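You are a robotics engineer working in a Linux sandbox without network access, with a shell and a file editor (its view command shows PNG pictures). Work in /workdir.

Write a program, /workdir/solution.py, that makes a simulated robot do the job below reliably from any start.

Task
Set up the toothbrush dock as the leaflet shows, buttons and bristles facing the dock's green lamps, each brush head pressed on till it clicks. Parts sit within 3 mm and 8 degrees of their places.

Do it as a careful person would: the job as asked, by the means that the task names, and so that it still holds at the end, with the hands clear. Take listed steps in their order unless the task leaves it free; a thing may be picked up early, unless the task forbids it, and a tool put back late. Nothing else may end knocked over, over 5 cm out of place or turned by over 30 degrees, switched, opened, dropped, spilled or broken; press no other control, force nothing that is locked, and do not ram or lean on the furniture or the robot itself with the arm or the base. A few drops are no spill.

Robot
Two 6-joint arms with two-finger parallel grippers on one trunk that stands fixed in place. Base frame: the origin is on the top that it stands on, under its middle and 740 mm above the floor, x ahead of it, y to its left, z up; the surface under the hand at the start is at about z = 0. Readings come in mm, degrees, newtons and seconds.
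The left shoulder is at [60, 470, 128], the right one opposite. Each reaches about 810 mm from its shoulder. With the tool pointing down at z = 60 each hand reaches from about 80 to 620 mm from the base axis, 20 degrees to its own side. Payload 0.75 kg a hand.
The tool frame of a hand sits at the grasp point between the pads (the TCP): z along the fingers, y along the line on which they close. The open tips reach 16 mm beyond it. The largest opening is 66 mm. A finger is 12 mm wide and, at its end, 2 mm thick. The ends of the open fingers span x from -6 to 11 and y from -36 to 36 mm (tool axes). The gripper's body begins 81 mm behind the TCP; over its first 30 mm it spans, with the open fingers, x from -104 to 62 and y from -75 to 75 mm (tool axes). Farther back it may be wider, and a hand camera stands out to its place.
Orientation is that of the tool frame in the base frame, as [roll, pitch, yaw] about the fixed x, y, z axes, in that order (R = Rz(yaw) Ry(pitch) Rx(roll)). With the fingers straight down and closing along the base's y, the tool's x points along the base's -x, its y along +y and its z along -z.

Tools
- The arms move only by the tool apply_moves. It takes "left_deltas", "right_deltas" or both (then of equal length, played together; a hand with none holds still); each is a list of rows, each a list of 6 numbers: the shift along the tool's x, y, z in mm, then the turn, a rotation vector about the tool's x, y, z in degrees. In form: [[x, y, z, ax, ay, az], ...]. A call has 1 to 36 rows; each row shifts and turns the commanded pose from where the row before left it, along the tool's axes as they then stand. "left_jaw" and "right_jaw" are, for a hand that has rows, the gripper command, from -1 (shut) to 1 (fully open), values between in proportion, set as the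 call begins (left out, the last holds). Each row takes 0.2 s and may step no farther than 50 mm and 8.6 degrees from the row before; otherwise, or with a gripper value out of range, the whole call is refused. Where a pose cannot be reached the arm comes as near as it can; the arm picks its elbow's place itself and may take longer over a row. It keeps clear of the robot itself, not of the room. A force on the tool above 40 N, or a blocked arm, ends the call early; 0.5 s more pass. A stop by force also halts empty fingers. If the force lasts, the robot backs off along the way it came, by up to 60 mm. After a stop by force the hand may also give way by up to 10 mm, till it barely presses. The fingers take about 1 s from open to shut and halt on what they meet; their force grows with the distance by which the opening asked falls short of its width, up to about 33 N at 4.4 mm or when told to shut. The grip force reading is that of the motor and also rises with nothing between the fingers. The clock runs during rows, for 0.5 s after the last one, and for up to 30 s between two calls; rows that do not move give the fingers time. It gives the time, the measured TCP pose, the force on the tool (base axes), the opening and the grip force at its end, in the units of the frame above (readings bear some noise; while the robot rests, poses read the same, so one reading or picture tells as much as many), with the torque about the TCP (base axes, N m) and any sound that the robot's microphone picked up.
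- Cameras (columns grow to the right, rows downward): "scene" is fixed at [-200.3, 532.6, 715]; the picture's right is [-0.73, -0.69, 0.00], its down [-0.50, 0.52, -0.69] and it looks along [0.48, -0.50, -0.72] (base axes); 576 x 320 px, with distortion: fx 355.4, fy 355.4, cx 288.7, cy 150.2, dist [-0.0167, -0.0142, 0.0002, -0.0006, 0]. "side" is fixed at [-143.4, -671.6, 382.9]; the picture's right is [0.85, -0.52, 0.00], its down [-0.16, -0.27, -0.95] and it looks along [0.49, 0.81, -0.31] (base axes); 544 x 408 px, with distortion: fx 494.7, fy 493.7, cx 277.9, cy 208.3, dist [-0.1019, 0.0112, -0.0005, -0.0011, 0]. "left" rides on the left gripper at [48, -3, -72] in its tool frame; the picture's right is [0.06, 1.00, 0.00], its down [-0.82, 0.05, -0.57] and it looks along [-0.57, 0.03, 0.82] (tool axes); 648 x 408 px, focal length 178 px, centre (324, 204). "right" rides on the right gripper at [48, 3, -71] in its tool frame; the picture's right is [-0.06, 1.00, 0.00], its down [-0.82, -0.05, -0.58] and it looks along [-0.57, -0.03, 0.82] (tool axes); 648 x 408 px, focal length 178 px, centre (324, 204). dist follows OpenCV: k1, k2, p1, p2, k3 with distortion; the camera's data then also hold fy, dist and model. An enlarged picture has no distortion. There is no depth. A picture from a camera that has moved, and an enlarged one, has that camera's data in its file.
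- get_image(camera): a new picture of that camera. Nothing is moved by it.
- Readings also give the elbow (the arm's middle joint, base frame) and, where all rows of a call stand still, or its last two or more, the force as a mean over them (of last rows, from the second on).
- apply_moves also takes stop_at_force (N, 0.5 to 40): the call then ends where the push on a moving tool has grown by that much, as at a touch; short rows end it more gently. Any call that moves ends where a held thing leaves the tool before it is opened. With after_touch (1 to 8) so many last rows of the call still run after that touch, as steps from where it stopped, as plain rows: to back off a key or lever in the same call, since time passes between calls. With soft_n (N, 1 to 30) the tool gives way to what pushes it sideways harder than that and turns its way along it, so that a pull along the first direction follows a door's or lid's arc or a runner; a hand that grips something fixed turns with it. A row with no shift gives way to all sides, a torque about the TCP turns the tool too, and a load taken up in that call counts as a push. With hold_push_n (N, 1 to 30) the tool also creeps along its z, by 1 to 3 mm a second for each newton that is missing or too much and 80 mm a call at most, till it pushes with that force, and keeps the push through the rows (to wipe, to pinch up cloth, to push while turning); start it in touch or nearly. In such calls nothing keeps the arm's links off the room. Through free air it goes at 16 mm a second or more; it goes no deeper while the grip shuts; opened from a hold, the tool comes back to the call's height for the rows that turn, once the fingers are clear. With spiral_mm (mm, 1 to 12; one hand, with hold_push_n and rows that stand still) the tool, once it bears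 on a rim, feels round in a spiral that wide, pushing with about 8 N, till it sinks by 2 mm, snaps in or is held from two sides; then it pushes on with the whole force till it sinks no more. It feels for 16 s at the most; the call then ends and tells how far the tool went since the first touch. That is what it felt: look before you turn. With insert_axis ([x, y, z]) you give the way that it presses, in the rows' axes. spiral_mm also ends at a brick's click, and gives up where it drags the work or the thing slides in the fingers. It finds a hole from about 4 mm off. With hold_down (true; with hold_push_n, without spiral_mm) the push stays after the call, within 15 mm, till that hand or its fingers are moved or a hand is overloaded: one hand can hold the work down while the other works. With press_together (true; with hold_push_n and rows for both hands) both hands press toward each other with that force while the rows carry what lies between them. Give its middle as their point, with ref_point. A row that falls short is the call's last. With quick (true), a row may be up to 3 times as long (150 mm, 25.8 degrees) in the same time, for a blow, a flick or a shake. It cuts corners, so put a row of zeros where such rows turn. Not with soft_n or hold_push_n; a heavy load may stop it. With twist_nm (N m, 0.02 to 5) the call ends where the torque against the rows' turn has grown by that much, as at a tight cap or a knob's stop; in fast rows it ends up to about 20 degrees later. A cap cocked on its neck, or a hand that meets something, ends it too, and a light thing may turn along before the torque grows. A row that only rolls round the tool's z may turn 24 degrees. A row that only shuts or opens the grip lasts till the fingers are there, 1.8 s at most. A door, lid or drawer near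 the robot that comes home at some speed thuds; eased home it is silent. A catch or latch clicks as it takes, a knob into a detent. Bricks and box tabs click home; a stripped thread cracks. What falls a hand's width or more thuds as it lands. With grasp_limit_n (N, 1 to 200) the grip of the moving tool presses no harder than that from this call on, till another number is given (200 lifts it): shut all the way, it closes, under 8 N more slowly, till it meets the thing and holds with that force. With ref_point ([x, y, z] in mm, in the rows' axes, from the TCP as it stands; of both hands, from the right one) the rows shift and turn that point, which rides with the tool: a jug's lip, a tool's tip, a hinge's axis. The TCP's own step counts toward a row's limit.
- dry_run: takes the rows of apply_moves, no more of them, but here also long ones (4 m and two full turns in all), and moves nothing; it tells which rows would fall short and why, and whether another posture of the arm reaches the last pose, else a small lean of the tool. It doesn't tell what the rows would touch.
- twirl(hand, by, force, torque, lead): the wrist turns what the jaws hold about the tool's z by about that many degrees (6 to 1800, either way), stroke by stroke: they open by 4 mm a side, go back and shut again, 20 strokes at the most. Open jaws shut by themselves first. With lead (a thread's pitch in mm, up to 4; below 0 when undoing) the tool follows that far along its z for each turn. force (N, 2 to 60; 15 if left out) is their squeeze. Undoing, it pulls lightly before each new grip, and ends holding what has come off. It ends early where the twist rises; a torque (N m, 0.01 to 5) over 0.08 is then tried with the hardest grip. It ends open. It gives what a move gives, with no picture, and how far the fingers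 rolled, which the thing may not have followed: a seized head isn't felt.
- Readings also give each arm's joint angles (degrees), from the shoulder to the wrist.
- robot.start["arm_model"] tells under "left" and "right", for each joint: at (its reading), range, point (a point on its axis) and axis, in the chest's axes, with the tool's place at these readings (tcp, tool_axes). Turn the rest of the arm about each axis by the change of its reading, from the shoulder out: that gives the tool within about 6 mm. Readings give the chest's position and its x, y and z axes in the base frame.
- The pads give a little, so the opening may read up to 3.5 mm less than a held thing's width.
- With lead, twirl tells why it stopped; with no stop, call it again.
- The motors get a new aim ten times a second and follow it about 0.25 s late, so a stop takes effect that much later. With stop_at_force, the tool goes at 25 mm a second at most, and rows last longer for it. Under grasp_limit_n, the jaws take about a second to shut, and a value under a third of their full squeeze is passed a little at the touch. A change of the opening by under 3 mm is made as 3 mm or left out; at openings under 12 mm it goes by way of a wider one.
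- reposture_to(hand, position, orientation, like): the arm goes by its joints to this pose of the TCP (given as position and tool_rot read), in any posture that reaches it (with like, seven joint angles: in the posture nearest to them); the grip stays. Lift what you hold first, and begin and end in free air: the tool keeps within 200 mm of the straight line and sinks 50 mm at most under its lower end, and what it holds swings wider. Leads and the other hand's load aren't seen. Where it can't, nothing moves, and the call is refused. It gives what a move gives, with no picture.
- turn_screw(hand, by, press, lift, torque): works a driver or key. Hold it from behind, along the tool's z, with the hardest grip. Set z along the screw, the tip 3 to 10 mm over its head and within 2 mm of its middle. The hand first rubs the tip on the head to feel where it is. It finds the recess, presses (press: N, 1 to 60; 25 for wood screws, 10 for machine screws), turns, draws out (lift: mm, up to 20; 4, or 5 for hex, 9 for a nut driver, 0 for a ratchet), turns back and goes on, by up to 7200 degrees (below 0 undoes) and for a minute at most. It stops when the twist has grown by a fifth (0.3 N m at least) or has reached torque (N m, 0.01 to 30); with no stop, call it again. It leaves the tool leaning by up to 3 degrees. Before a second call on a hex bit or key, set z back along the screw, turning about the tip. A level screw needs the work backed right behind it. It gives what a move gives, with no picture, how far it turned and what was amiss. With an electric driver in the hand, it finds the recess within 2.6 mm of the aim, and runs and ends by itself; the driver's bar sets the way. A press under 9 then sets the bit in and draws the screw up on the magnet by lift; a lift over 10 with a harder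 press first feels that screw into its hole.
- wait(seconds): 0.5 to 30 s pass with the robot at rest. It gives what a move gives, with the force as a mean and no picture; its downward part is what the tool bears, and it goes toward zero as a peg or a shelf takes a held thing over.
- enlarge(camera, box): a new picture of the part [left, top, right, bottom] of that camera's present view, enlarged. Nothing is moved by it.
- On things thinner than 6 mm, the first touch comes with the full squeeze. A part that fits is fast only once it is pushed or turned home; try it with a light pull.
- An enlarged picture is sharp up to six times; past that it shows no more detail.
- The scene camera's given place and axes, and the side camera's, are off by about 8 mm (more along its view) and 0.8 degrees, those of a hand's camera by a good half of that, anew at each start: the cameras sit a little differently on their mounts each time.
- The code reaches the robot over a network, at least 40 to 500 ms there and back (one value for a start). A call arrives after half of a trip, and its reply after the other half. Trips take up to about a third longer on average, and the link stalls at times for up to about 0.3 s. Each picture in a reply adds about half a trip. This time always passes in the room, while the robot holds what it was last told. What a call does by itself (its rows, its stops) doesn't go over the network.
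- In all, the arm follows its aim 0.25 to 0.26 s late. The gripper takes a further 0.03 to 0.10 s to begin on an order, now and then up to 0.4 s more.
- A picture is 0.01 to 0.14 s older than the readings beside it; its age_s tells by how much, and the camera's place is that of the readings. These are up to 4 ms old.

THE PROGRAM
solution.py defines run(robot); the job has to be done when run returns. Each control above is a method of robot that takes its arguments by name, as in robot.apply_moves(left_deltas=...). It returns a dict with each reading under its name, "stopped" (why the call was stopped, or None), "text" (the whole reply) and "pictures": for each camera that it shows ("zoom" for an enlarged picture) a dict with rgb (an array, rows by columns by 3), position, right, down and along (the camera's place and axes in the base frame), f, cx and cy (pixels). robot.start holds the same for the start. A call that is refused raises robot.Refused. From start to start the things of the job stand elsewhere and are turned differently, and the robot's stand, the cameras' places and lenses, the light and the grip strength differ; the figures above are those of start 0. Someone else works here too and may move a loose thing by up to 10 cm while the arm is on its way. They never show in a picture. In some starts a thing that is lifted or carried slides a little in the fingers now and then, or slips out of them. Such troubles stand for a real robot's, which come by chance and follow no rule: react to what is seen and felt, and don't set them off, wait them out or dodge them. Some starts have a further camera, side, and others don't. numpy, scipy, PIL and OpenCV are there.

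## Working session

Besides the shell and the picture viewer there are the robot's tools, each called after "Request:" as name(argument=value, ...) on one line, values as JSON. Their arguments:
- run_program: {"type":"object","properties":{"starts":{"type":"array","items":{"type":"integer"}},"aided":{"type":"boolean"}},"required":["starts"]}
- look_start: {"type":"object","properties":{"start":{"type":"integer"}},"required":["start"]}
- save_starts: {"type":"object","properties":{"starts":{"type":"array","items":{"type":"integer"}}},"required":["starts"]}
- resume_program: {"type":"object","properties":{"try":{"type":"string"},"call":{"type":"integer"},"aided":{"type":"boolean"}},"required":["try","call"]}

Start 0 reads:
t: 0.0
left_position: [392.7, 346.2, 267.4]
left_tool_rot: [179.7, -0.8, 179.9]
left_force: [-0.1, -0.3, 1.0]
left_moment: [0.01, -0.02, -0.04]
left_gripper_width: 66.0
left_grip_force: 0.1
left_joint angles: [20.4, 0.3, 0.0, 82.2, 0.0, 98.5, 20.3]
left_elbow: [117.2, 448.9, 428.1]
right_position: [349.8, -45.5, 216.5]
right_tool_rot: [-179.2, -0.6, -179.7]
right_force: [0.4, -0.1, 1.2]
right_moment: [0.02, 0.0, 0.0]
right_gripper_width: 66.0
right_grip_force: 0.1
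right_joint angles: [55.7, 37.6, 0.0, 35.6, 0.1, 107.8, 55.3]
right_elbow: [189.9, -280.2, 329.0]
chest position: [0.1, -0.0, 128.1]
chest axes: [[1.0, 0.0004, 0.0], [-0.0004, 1.0, 0.0], [0.0, 0.0, 1.0]]
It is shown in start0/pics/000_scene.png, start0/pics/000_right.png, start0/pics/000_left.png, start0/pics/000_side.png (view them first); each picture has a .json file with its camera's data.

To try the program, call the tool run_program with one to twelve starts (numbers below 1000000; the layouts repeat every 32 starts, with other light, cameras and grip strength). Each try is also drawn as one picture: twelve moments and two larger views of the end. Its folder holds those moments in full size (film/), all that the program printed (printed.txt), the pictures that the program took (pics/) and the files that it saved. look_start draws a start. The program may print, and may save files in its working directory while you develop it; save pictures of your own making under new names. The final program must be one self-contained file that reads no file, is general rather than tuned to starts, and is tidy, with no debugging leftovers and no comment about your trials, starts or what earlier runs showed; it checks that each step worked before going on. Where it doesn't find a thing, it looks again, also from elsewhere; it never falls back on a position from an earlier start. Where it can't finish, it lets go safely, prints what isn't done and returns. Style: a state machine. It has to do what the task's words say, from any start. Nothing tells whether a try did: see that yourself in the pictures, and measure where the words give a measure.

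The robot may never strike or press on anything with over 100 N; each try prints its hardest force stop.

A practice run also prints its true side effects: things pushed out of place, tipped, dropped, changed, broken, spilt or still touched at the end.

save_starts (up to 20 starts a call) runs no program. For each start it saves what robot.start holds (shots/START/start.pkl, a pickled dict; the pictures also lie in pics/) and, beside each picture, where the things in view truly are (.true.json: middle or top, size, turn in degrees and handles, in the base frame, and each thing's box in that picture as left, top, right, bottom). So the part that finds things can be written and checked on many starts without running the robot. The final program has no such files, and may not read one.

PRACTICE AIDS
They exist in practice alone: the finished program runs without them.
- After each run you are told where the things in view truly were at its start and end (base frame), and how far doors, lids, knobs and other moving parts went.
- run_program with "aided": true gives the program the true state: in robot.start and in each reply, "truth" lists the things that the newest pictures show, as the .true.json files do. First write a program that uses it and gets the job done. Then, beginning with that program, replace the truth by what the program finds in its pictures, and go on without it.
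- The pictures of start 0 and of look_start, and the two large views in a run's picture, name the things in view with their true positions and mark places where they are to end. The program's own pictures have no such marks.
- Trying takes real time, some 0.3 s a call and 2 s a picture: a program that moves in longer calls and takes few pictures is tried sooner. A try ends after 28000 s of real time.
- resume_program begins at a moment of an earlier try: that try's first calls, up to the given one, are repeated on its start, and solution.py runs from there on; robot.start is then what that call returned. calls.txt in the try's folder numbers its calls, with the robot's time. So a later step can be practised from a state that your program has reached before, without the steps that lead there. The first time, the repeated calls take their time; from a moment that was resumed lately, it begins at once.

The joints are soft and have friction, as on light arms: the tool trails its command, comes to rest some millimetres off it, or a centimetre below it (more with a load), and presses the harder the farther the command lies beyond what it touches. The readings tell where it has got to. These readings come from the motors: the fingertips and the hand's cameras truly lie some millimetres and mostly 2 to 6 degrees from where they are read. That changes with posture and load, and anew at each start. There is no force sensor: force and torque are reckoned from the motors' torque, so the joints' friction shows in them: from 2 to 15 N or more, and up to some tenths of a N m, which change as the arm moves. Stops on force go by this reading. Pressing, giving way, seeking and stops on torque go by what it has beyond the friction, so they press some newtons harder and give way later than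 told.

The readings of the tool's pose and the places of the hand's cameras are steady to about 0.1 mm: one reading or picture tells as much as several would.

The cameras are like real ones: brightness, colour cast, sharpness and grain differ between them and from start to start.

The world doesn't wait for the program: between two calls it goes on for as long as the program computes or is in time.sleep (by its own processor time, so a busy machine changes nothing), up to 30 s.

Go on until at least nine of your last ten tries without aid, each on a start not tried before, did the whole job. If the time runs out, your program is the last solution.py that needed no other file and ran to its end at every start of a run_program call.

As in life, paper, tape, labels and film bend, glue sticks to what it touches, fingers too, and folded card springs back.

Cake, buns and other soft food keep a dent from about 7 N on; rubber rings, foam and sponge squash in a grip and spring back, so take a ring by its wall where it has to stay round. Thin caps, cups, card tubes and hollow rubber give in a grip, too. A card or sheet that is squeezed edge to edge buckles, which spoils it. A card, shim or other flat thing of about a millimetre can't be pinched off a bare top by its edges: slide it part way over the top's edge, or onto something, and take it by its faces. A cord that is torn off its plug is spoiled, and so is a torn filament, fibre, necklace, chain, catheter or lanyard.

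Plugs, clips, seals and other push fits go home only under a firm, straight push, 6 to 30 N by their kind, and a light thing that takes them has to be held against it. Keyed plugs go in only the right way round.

```bash
cd /workdir; ls -laR . | head -50; nproc; free -g; python3 -c "import numpy, scipy, cv2, PIL; print(numpy.__version__, scipy.__version__, cv2.__version__, PIL.__version__)"; python3 --version; pip list 2>/dev/null
```

```text
.:
total 16
drwxr-xr-x  4 agent agent 4096 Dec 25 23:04 .
drwxr-xr-x 22 root  root  4096 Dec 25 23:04 ..
drwxr-xr-x  2 agent agent 4096 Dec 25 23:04 pics
drwxr-xr-x  3 agent agent 4096 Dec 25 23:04 start0

./pics:
total 8
drwxr-xr-x 2 agent agent 4096 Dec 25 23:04 .
drwxr-xr-x 4 agent agent 4096 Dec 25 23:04 ..

./start0:
total 12
drwxr-xr-x 3 agent agent 4096 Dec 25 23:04 .
drwxr-xr-x 4 agent agent 4096 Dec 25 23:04 ..
drwxr-xr-x 2 agent agent 4096 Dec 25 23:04 pics

./start0/pics:
total 1336
drwxr-xr-x 2 agent agent   4096 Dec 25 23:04 .
drwxr-xr-x 3 agent agent   4096 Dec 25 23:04 ..
-rw-r--r-- 1 agent agent    194 Jan  1  1970 000_left.json
-rw-r--r-- 1 agent agent 385680 Jan  1  1970 000_left.png
-rw-r--r-- 1 agent agent    197 Jan  1  1970 000_right.json
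-rw-r--r-- 1 agent agent 309432 Jan  1  1970 000_right.png
-rw-r--r-- 1 agent agent    275 Jan  1  1970 000_scene.json
-rw-r--r-- 1 agent agent 268414 Jan  1  1970 000_scene.png
-rw-r--r-- 1 agent agent    277 Jan  1  1970 000_side.json
-rw-r--r-- 1 agent agent 371126 Jan  1  1970 000_side.png
2
               total        used        free      shared  buff/cache   available
Mem:               3           0           3           0           0           3
Swap:              0           0           0
2.3.5 1.16.1 4.12.0 12.3.0
Python 3.13.15
```

View /workdir/start0/pics/000_scene.png

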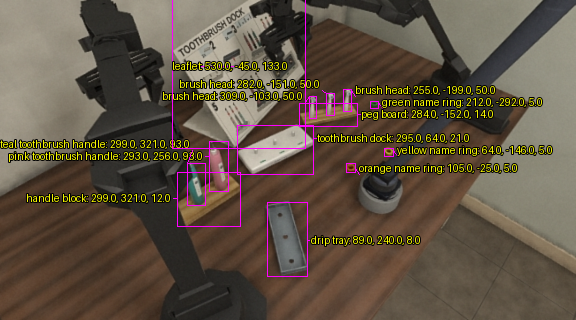

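View /workdir/start0/pics/000_right.png

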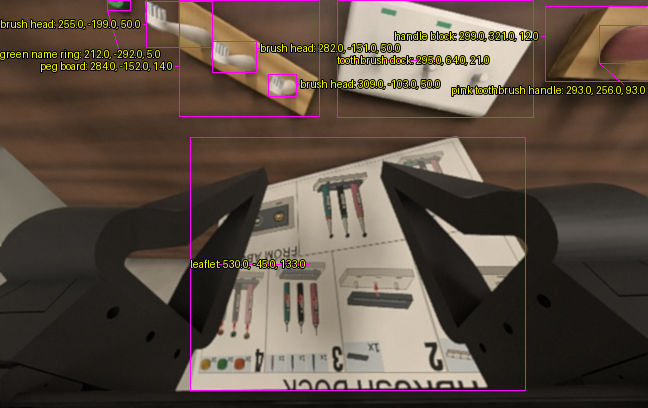

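View /workdir/start0/pics/000_left.png

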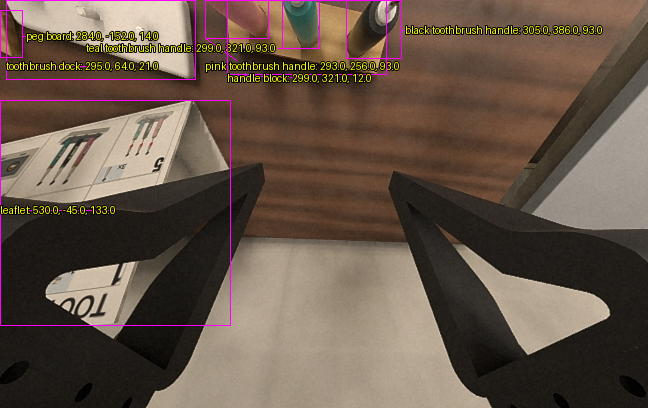

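View /workdir/start0/pics/000_side.png

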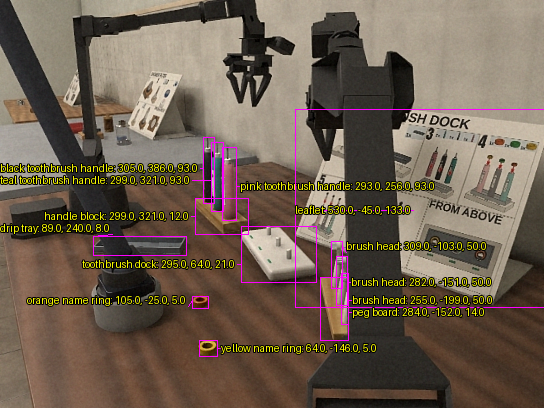

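Request:
save_starts(starts=[0,1,2,3,4,5,6,7,8,9,10,11,12,13,14,15,16,17,18,19])

```text
shots/0: start.pkl, pics/000_scene.true.json, pics/000_right.true.json, pics/000_left.true.json, pics/000_side.true.json
shots/1: start.pkl, pics/000_scene.true.json, pics/000_right.true.json, pics/000_left.true.json, pics/000_side.true.json
shots/2: start.pkl, pics/000_scene.true.json, pics/000_right.true.json, pics/000_left.true.json, pics/000_side.true.json
shots/3: start.pkl, pics/000_scene.true.json, pics/000_right.true.json, pics/000_left.true.json, pics/000_side.true.json
shots/4: start.pkl, pics/000_scene.true.json, pics/000_right.true.json, pics/000_left.true.json, pics/000_side.true.json
shots/5: start.pkl, pics/000_scene.true.json, pics/000_right.true.json, pics/000_left.true.json, pics/000_side.true.json
shots/6: start.pkl, pics/000_scene.true.json, pics/000_right.true.json, pics/000_left.true.json, pics/000_side.true.json
shots/7: start.pkl, pics/000_scene.true.json, pics/000_right.true.json, pics/000_left.true.json, pics/000_side.true.json
shots/8: start.pkl, pics/000_scene.true.json, pics/000_right.true.json, pics/000_left.true.json, pics/000_side.true.json
shots/9: start.pkl, pics/000_scene.true.json, pics/000_right.true.json, pics/000_left.true.json, pics/000_side.true.json
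shots/10: start.pkl, pics/000_scene.true.json, pics/000_right.true.json, pics/000_left.true.json, pics/000_side.true.json
shots/11: start.pkl, pics/000_scene.true.json, pics/000_right.true.json, pics/000_left.true.json, pics/000_side.true.json
shots/12: start.pkl, pics/000_scene.true.json, pics/000_right.true.json, pics/000_left.true.json, pics/000_side.true.json
shots/13: start.pkl, pics/000_scene.true.json, pics/000_right.true.json, pics/000_left.true.json, pics/000_side.true.json
shots/14: start.pkl, pics/000_scene.true.json, pics/000_right.true.json, pics/000_left.true.json, pics/000_side.true.json
shots/15: start.pkl, pics/000_scene.true.json, pics/000_right.true.json, pics/000_left.true.json, pics/000_side.true.json
shots/16: start.pkl, pics/000_scene.true.json, pics/000_right.true.json, pics/000_left.true.json, pics/000_side.true.json
shots/17: start.pkl, pics/000_scene.true.json, pics/000_right.true.json, pics/000_left.true.json, pics/000_side.true.json
shots/18: start.pkl, pics/000_scene.true.json, pics/000_right.true.json, pics/000_left.true.json, pics/000_side.true.json
shots/19: start.pkl, pics/000_scene.true.json, pics/000_right.true.json, pics/000_left.true.json, pics/000_side.true.json
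```

```bash
cd /workdir; cat start0/pics/*.json; ls shots shots/0 shots/0/pics; cat shots/0/pics/*scene.true.json
```

```text
{"position": [346.1, 342.7, 340.7], "right": [-0.0584, 0.9983, 0.006], "down": [0.8255, 0.0449, 0.5627], "along": [0.5615, 0.0378, -0.8267], "f": 178.4, "cx": 324.0, "cy": 204.0, "age_s": 0.026}{"position": [303.5, -42.1, 287.7], "right": [0.0547, 0.9984, -0.0148], "down": [0.8231, -0.0367, 0.5668], "along": [0.5654, -0.0432, -0.8238], "f": 178.4, "cx": 324.0, "cy": 204.0, "age_s": 0.046}{"position": [-200.3, 532.6, 715.0], "right": [-0.7254, -0.6883, 0.0], "down": [-0.496, 0.5228, -0.6933], "along": [0.4772, -0.503, -0.7206], "f": 355.4, "cx": 288.7, "cy": 150.2, "fy": 355.4, "dist": [-0.0167, -0.0142, 0.0002, -0.0006, 0], "model": "radial", "age_s": 0.042}{"position": [-143.4, -671.6, 382.9], "right": [0.8548, -0.5189, 0.0], "down": [-0.1613, -0.2657, -0.9505], "along": [0.4932, 0.8125, -0.3108], "f": 494.7, "cx": 277.9, "cy": 208.3, "fy": 493.7, "dist": [-0.1019, 0.0112, -0.0005, -0.0011, 0], "model": "radial", "age_s": 0.023}shots:
0
1
10
11
12
13
14
15
16
17
18
19
2
3
4
5
6
7
8
9

shots/0:
pics
start.pkl

shots/0/pics:
000_left.json
000_left.png
000_left.true.json
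000_right.json
000_right.png
000_right.true.json
000_scene.json
000_scene.png
000_scene.true.json
000_side.json
000_side.png
000_side.true.json
{"time_s": 0.0, "things": [{"name": "toothbrush dock", "centre": [295.0, 64.0, 21.0], "size": [200.0, 85.0, 42.0], "yaw": -103.0, "tilt": 0, "foot_top_z": [0.0, 42.0], "box": [237, 125, 313, 174]}, {"name": "drip tray", "centre": [89.0, 240.0, 8.0], "size": [172.0, 56.0, 16.0], "yaw": 147.0, "tilt": 0, "foot_top_z": [0.0, 16.0], "box": [267, 202, 307, 276]}, {"name": "pink toothbrush handle", "centre": [293.0, 256.0, 93.0], "size": [28.0, 28.0, 175.0], "yaw": -81.0, "tilt": 0, "foot_top_z": [5.0, 180.0], "box": [209, 141, 228, 191]}, {"name": "yellow name ring", "centre": [64.0, -146.0, 5.0], "size": [23.0, 23.0, 9.0], "yaw": 52.0, "tilt": 0, "foot_top_z": [0.0, 9.0], "box": [384, 148, 393, 156]}, {"name": "black toothbrush handle", "centre": [305.0, 386.0, 93.0], "size": [28.0, 28.0, 175.0], "yaw": -117.0, "tilt": 0, "foot_top_z": [5.0, 180.0]}, {"name": "green name ring", "centre": [212.0, -292.0, 5.0], "size": [23.0, 23.0, 9.0], "yaw": 86.0, "tilt": 0, "foot_top_z": [0.0, 9.0], "box": [370, 101, 378, 108]}, {"name": "teal toothbrush handle", "centre": [299.0, 321.0, 93.0], "size": [28.0, 28.0, 175.0], "yaw": -87.0, "tilt": 0, "foot_top_z": [5.0, 180.0], "box": [187, 163, 205, 205]}, {"name": "orange name ring", "centre": [105.0, -25.0, 5.0], "size": [23.0, 23.0, 9.0], "yaw": -150.0, "tilt": 0, "foot_top_z": [0.0, 9.0], "box": [346, 163, 355, 172]}, {"name": "brush head", "centre": [309.0, -103.0, 50.0], "size": [15.0, 19.0, 76.0], "yaw": -120.0, "tilt": 0, "foot_top_z": [12.0, 88.0], "box": [309, 96, 316, 118]}, {"name": "brush head", "centre": [282.0, -151.0, 50.0], "size": [15.0, 19.0, 76.0], "yaw": -120.0, "tilt": 0, "foot_top_z":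 [12.0, 88.0], "box": [326, 93, 334, 115]}, {"name": "brush head", "centre": [255.0, -199.0, 50.0], "size": [15.0, 19.0, 76.0], "yaw": -120.0, "tilt": 0, "foot_top_z": [12.0, 88.0], "box": [343, 89, 351, 111]}, {"name": "leaflet", "centre": [530.0, -45.0, 133.0], "size": [420.0, 193.0, 265.0], "yaw": -76.0, "tilt": 0, "foot_top_z": [0.0, 265.0], "box": [172, -11, 305, 148]}, {"name": "peg board", "centre": [284.0, -152.0, 14.0], "size": [170.0, 50.0, 28.0], "yaw": -120.0, "tilt": 0, "foot_top_z": [0.0, 28.0], "box": [299, 103, 357, 126]}, {"name": "handle block", "centre": [299.0, 321.0, 12.0], "size": [200.0, 56.0, 24.0], "yaw": -95.0, "tilt": 0, "foot_top_z": [0.0, 24.0], "box": [177, 172, 240, 226]}]}
```

Request:
save_starts(starts=[20,21,22,23,24,25,26,27,28,29,30,31])

```text
shots/20: start.pkl, pics/000_scene.true.json, pics/000_right.true.json, pics/000_left.true.json, pics/000_side.true.json
shots/21: start.pkl, pics/000_scene.true.json, pics/000_right.true.json, pics/000_left.true.json, pics/000_side.true.json
shots/22: start.pkl, pics/000_scene.true.json, pics/000_right.true.json, pics/000_left.true.json, pics/000_side.true.json
shots/23: start.pkl, pics/000_scene.true.json, pics/000_right.true.json, pics/000_left.true.json, pics/000_side.true.json
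shots/24: start.pkl, pics/000_scene.true.json, pics/000_right.true.json, pics/000_left.true.json, pics/000_side.true.json
shots/25: start.pkl, pics/000_scene.true.json, pics/000_right.true.json, pics/000_left.true.json, pics/000_side.true.json
shots/26: start.pkl, pics/000_scene.true.json, pics/000_right.true.json, pics/000_left.true.json, pics/000_side.true.json
shots/27: start.pkl, pics/000_scene.true.json, pics/000_right.true.json, pics/000_left.true.json, pics/000_side.true.json
shots/28: start.pkl, pics/000_scene.true.json, pics/000_right.true.json, pics/000_left.true.json, pics/000_side.true.json
shots/29: start.pkl, pics/000_scene.true.json, pics/000_right.true.json, pics/000_left.true.json, pics/000_side.true.json
shots/30: start.pkl, pics/000_scene.true.json, pics/000_right.true.json, pics/000_left.true.json, pics/000_side.true.json
shots/31: start.pkl, pics/000_scene.true.json, pics/000_right.true.json, pics/000_left.true.json, pics/000_side.true.json
```

```bash
cd /workdir; python3 -c "
import pickle
s=pickle.load(open('shots/0/start.pkl','rb'))
for k,v in s.items():
    if k=='pictures':
        for c,p in v.items(): print(c,{a:(b if a!='rgb' else b.shape) for a,b in p.items()})
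    else: print(k,v)
"
cat > solution.py <<'E'
def run(robot):
    print(robot.start['text'])
    r=robot.enlarge(camera='side', box=[300,100,544,310])
    r=robot.enlarge(camera='scene', box=[170,0,320,150])
    r=robot.enlarge(camera='side', box=[180,130,330,290])
    r=robot.enlarge(camera='side', box=[300,230,380,345])
    r=robot.enlarge(camera='scene', box=[230,80,370,180])
    r=robot.enlarge(camera='scene', box=[240,190,340,290])
    print(r['text'])
    print({k:v for k,v in r['pictures']['zoom'].items() if k!='rgb'}, r['pictures']['zoom']['rgb'].shape)
E
```

```text
stopped None
text t: 0.0
left_position: [392.7, 346.2, 267.4]
left_tool_rot: [179.7, -0.8, 179.9]
left_force: [-0.1, -0.3, 1.0]
left_moment: [0.01, -0.02, -0.04]
left_gripper_width: 66.0
left_grip_force: 0.1
left_joint angles: [20.4, 0.3, 0.0, 82.2, 0.0, 98.5, 20.3]
left_elbow: [117.2, 448.9, 428.1]
right_position: [349.8, -45.5, 216.5]
right_tool_rot: [-179.2, -0.6, -179.7]
right_force: [0.4, -0.1, 1.2]
right_moment: [0.02, 0.0, 0.0]
right_gripper_width: 66.0
right_grip_force: 0.1
right_joint angles: [55.7, 37.6, 0.0, 35.6, 0.1, 107.8, 55.3]
right_elbow: [189.9, -280.2, 329.0]
chest position: [0.1, -0.0, 128.1]
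chest axes: [[1.0, 0.0004, 0.0], [-0.0004, 1.0, 0.0], [0.0, 0.0, 1.0]]
t 0.0
left_position [392.7, 346.2, 267.4]
left_tool_rot [179.7, -0.8, 179.9]
left_force [-0.1, -0.3, 1.0]
left_moment [0.01, -0.02, -0.04]
left_gripper_width 66.0
left_grip_force 0.1
left_joint angles [20.4, 0.3, 0.0, 82.2, 0.0, 98.5, 20.3]
left_elbow [117.2, 448.9, 428.1]
right_position [349.8, -45.5, 216.5]
right_tool_rot [-179.2, -0.6, -179.7]
right_force [0.4, -0.1, 1.2]
right_moment [0.02, 0.0, 0.0]
right_gripper_width 66.0
right_grip_force 0.1
right_joint angles [55.7, 37.6, 0.0, 35.6, 0.1, 107.8, 55.3]
right_elbow [189.9, -280.2, 329.0]
chest position [0.1, -0.0, 128.1]
chest axes [[1.0, 0.0004, 0.0], [-0.0004, 1.0, 0.0], [0.0, 0.0, 1.0]]
scene {'position': array([-200.3,  532.6,  715. ]), 'right': array([-0.7254, -0.6883,  0.    ]), 'down': array([-0.496 ,  0.5228, -0.6933]), 'along': array([ 0.4772, -0.503 , -0.7206]), 'f': 355.4, 'cx': 288.7, 'cy': 150.2, 'fy': 355.4, 'dist': array([-0.0167, -0.0142,  0.0002, -0.0006,  0.    ]), 'model': 'radial', 'age_s': 0.042, 'rgb': (320, 576, 3)}
right {'position': array([303.5, -42.1, 287.7]), 'right': array([ 0.0547,  0.9984, -0.0148]), 'down': array([ 0.8231, -0.0367,  0.5668]), 'along': array([ 0.5654, -0.0432, -0.8238]), 'f': 178.4, 'cx': 324.0, 'cy': 204.0, 'age_s': 0.046, 'rgb': (408, 648, 3)}
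left {'position': array([346.1, 342.7, 340.7]), 'right': array([-0.0584,  0.9983,  0.006 ]), 'down': array([0.8255, 0.0449, 0.5627]), 'along': array([ 0.5615,  0.0378, -0.8267]), 'f': 178.4, 'cx': 324.0, 'cy': 204.0, 'age_s': 0.026, 'rgb': (408, 648, 3)}
side {'position': array([-143.4, -671.6,  382.9]), 'right': array([ 0.8548, -0.5189,  0.    ]), 'down': array([-0.1613, -0.2657, -0.9505]), 'along': array([ 0.4932,  0.8125, -0.3108]), 'f': 494.7, 'cx': 277.9, 'cy': 208.3, 'fy': 493.7, 'dist': array([-0.1019,  0.0112, -0.0005, -0.0011,  0.    ]), 'model': 'radial', 'age_s': 0.023, 'rgb': (408, 544, 3)}
arm_model {'left': {'at': [20.43, 0.26, 0.0, 82.19, 0.02, 98.46, 20.3], 'range': [[-175.0, 175.0], [-104.0, 70.0], [0.0, 0.0], [2.0, 178.0], [-175.0, 175.0], [-105.0, 126.0], [-175.0, 175.0]], 'point': [[60.0, 470.0, -48.0], [60.0, 470.0, 0.0], [60.0, 470.0, 0.0], [117.1, 448.7, 299.8], [302.9, 379.5, 326.0], [395.8, 344.9, 339.2], [394.2, 345.5, 234.4]], 'axis': [[0.0, 0.0, -1.0], [0.3491, 0.9371, 0.0], [0.0, 0.0, 0.0], [0.3491, 0.9371, 0.0], [-0.929, 0.346, -0.1314], [0.3491, 0.9371, -0.0003], [0.0151, -0.0053, 0.9999]], 'slides': [False, False, False, False, False, False, False], 'tcp': [392.8, 346.0, 139.5], 'tool_axes': [[-0.9999, 0.0015, 0.0143], [0.0015, 1.0, 0.0052], [-0.0143, 0.0053, -0.9999]]}, 'right': {'at': [55.66, 37.62, 0.0, 35.55, 0.05, 107.84, 55.34], 'range': [[-175.0, 175.0], [-104.0, 70.0], [0.0, 0.0], [2.0, 178.0], [-175.0, 175.0], [-105.0, 126.0], [-175.0, 175.0]], 'point': [[60.0, -470.0, -48.0], [60.0, -470.0, 0.0], [60.0, -470.0, 0.0], [189.9, -279.8, 201.3], [297.9, -121.8, 259.2], [351.9, -42.7, 288.2], [350.7, -44.2, 183.5]], 'axis': [[0.0, 0.0, 1.0], [-0.8257, 0.5641, 0.0], [0.0, 0.0, 0.0], [-0.8257, 0.5641, 0.0], [0.5399, 0.7904, 0.2896], [-0.8259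, 0.5638, 0.0009], [-0.0107, -0.014, -0.9998]], 'slides': [False, False, False, False, False, False, False], 'tcp': [349.8, -45.5, 88.5], 'tool_axes': [[-0.9999, -0.0051, 0.0099], [-0.0052, 0.9999, -0.014], [-0.0099, -0.014, -0.9999]]}}
```

Request:
run_program(starts=[0], aided=true)

```text
start 0: the program ran to its end; ended at 2 s after 6 calls; force stops 0; side effects: none; picture: runs/003_start0/film.png
truly, at the start (base frame, mm): toothbrush dock middle [295.0, 64.0, 21.0], turned -103.0 degrees; drip tray middle [89.0, 240.0, 8.0], turned 147.0 degrees; pink toothbrush handle middle [293.0, 256.0, 93.0], turned -81.0 degrees; yellow name ring middle [64.0, -146.0, 5.0], turned 52.0 degrees; black toothbrush handle middle [305.0, 386.0, 93.0], turned -117.0 degrees; green name ring middle [212.0, -292.0, 5.0], turned 86.0 degrees; teal toothbrush handle middle [299.0, 321.0, 93.0], turned -87.0 degrees; orange name ring middle [105.0, -25.0, 5.0], turned -150.0 degrees; brush head middle [309.0, -103.0, 50.0], turned -120.0 degrees; brush head middle [282.0, -151.0, 50.0], turned -120.0 degrees; brush head middle [255.0, -199.0, 50.0], turned -120.0 degrees; leaflet middle [530.0, -45.0, 133.0], turned -76.0 degrees; peg board middle [284.0, -152.0, 14.0], turned -120.0 degrees; handle block middle [299.0, 321.0, 12.0], turned -95.0 degrees
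truly, at the end (base frame, mm): toothbrush dock middle [295.0, 64.0, 21.0], turned -103.0 degrees; drip tray middle [89.0, 240.0, 8.0], turned 147.0 degrees; pink toothbrush handle middle [293.0, 256.0, 93.0], turned -81.0 degrees; yellow name ring middle [64.0, -146.0, 5.0], turned 52.0 degrees; black toothbrush handle middle [305.0, 386.0, 93.0], turned -117.0 degrees; green name ring middle [212.0, -292.0, 5.0], turned 86.0 degrees; teal toothbrush handle middle [299.0, 321.0, 93.0], turned -87.0 degrees; orange name ring middle [105.0, -25.0, 5.0], turned -150.0 degrees; brush head middle [309.0, -103.0, 50.0], turned -120.0 degrees; brush head middle [282.0, -151.0, 50.0], turned -120.0 degrees; brush head middle [255.0, -199.0, 50.0], turned -120.0 degrees; leaflet middle [530.0, -45.0, 133.0], turned -76.0 degrees; peg board middle [284.0, -152.0, 14.0], turned -120.0 degrees; handle block middle [299.0, 321.0, 12.0], turned -95.0 degrees
t: 0.0
left_position: [392.7, 346.2, 267.4]
left_tool_rot: [179.7, -0.8, 179.9]
left_force: [-0.1, -0.3, 1.0]
left_moment: [0.01, -0.02, -0.04]
left_gripper_width: 66.0
left_grip_force: 0.1
left_joint angles: [20.4, 0.3, 0.0, 82.2, 0.0, 98.5, 20.3]
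left_elbow: [117.2, 448.9, 428.1]
right_position: [349.8, -45.5, 216.5]
right_tool_rot: [-179.2, -0.6, -179.7]
right_force: [0.4, -0.1, 1.2]
right_moment: [0.02, 0.0, 0.0]
right_gripper_width: 66.0
right_grip_force: 0.1
right_joint angles: [55.7, 37.6, 0.0, 35.6, 0.1, 107.8, 55.3]
right_elbow: [189.9, -280.2, 329.0]
chest position: [0.1, -0.0, 128.1]
chest axes: [[1.0, 0.0004, 0.0], [-0.0004, 1.0, 0.0], [0.0, 0.0, 1.0]]
3.19 times; it has an f, cx and cy of its own
{'position': array([-200.3,  532.6,  715. ]), 'right': array([-0.7254, -0.6883,  0.    ]), 'down': array([-0.496 ,  0.5228, -0.6933]), 'along': array([ 0.4772, -0.503 , -0.7206]), 'f': 1132.4, 'cx': 283.7, 'cy': -127.0, 'age_s': 0.019} (320, 576, 3)
```

```bash
cd /workdir; ls -R runs/003_start0; cat runs/003_start0/calls.txt; python3 -c "
from PIL import Image
import glob
fs=sorted(glob.glob('runs/003_start0/pics/*zoom*.png'))
print(fs)
W=Image.new('RGB',(1152+544,816))
for i,f in enumerate(fs):
    W.paste(Image.open(f),((i%3)*570,(i//3)*408))
W.save('/tmp/a.png')
"
```

```text
runs/003_start0:
calls.txt
film
film.png
pics
printed.txt
solution.py

runs/003_start0/film:
00_0s.png
01_0s.png
02_0s.png
03_0s.png
04_0s.png
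05_0s.png
06_2s.png
07_2s.png
08_2s.png
09_2s.png
10_2s.png
11_2s.png

runs/003_start0/pics:
000_left.json
000_left.png
000_right.json
000_right.png
000_scene.json
000_scene.png
000_side.json
000_side.png
001_zoom.json
001_zoom.png
002_zoom.json
002_zoom.png
003_zoom.json
003_zoom.png
004_zoom.json
004_zoom.png
005_zoom.json
005_zoom.png
006_zoom.json
006_zoom.png
1 0.1 s enlarge
2 0.5 s enlarge
3 0.8 s enlarge
4 1.2 s enlarge
5 1.5 s enlarge
6 1.9 s enlarge
['runs/003_start0/pics/001_zoom.png', 'runs/003_start0/pics/002_zoom.png', 'runs/003_start0/pics/003_zoom.png', 'runs/003_start0/pics/004_zoom.png', 'runs/003_start0/pics/005_zoom.png', 'runs/003_start0/pics/006_zoom.png']
```

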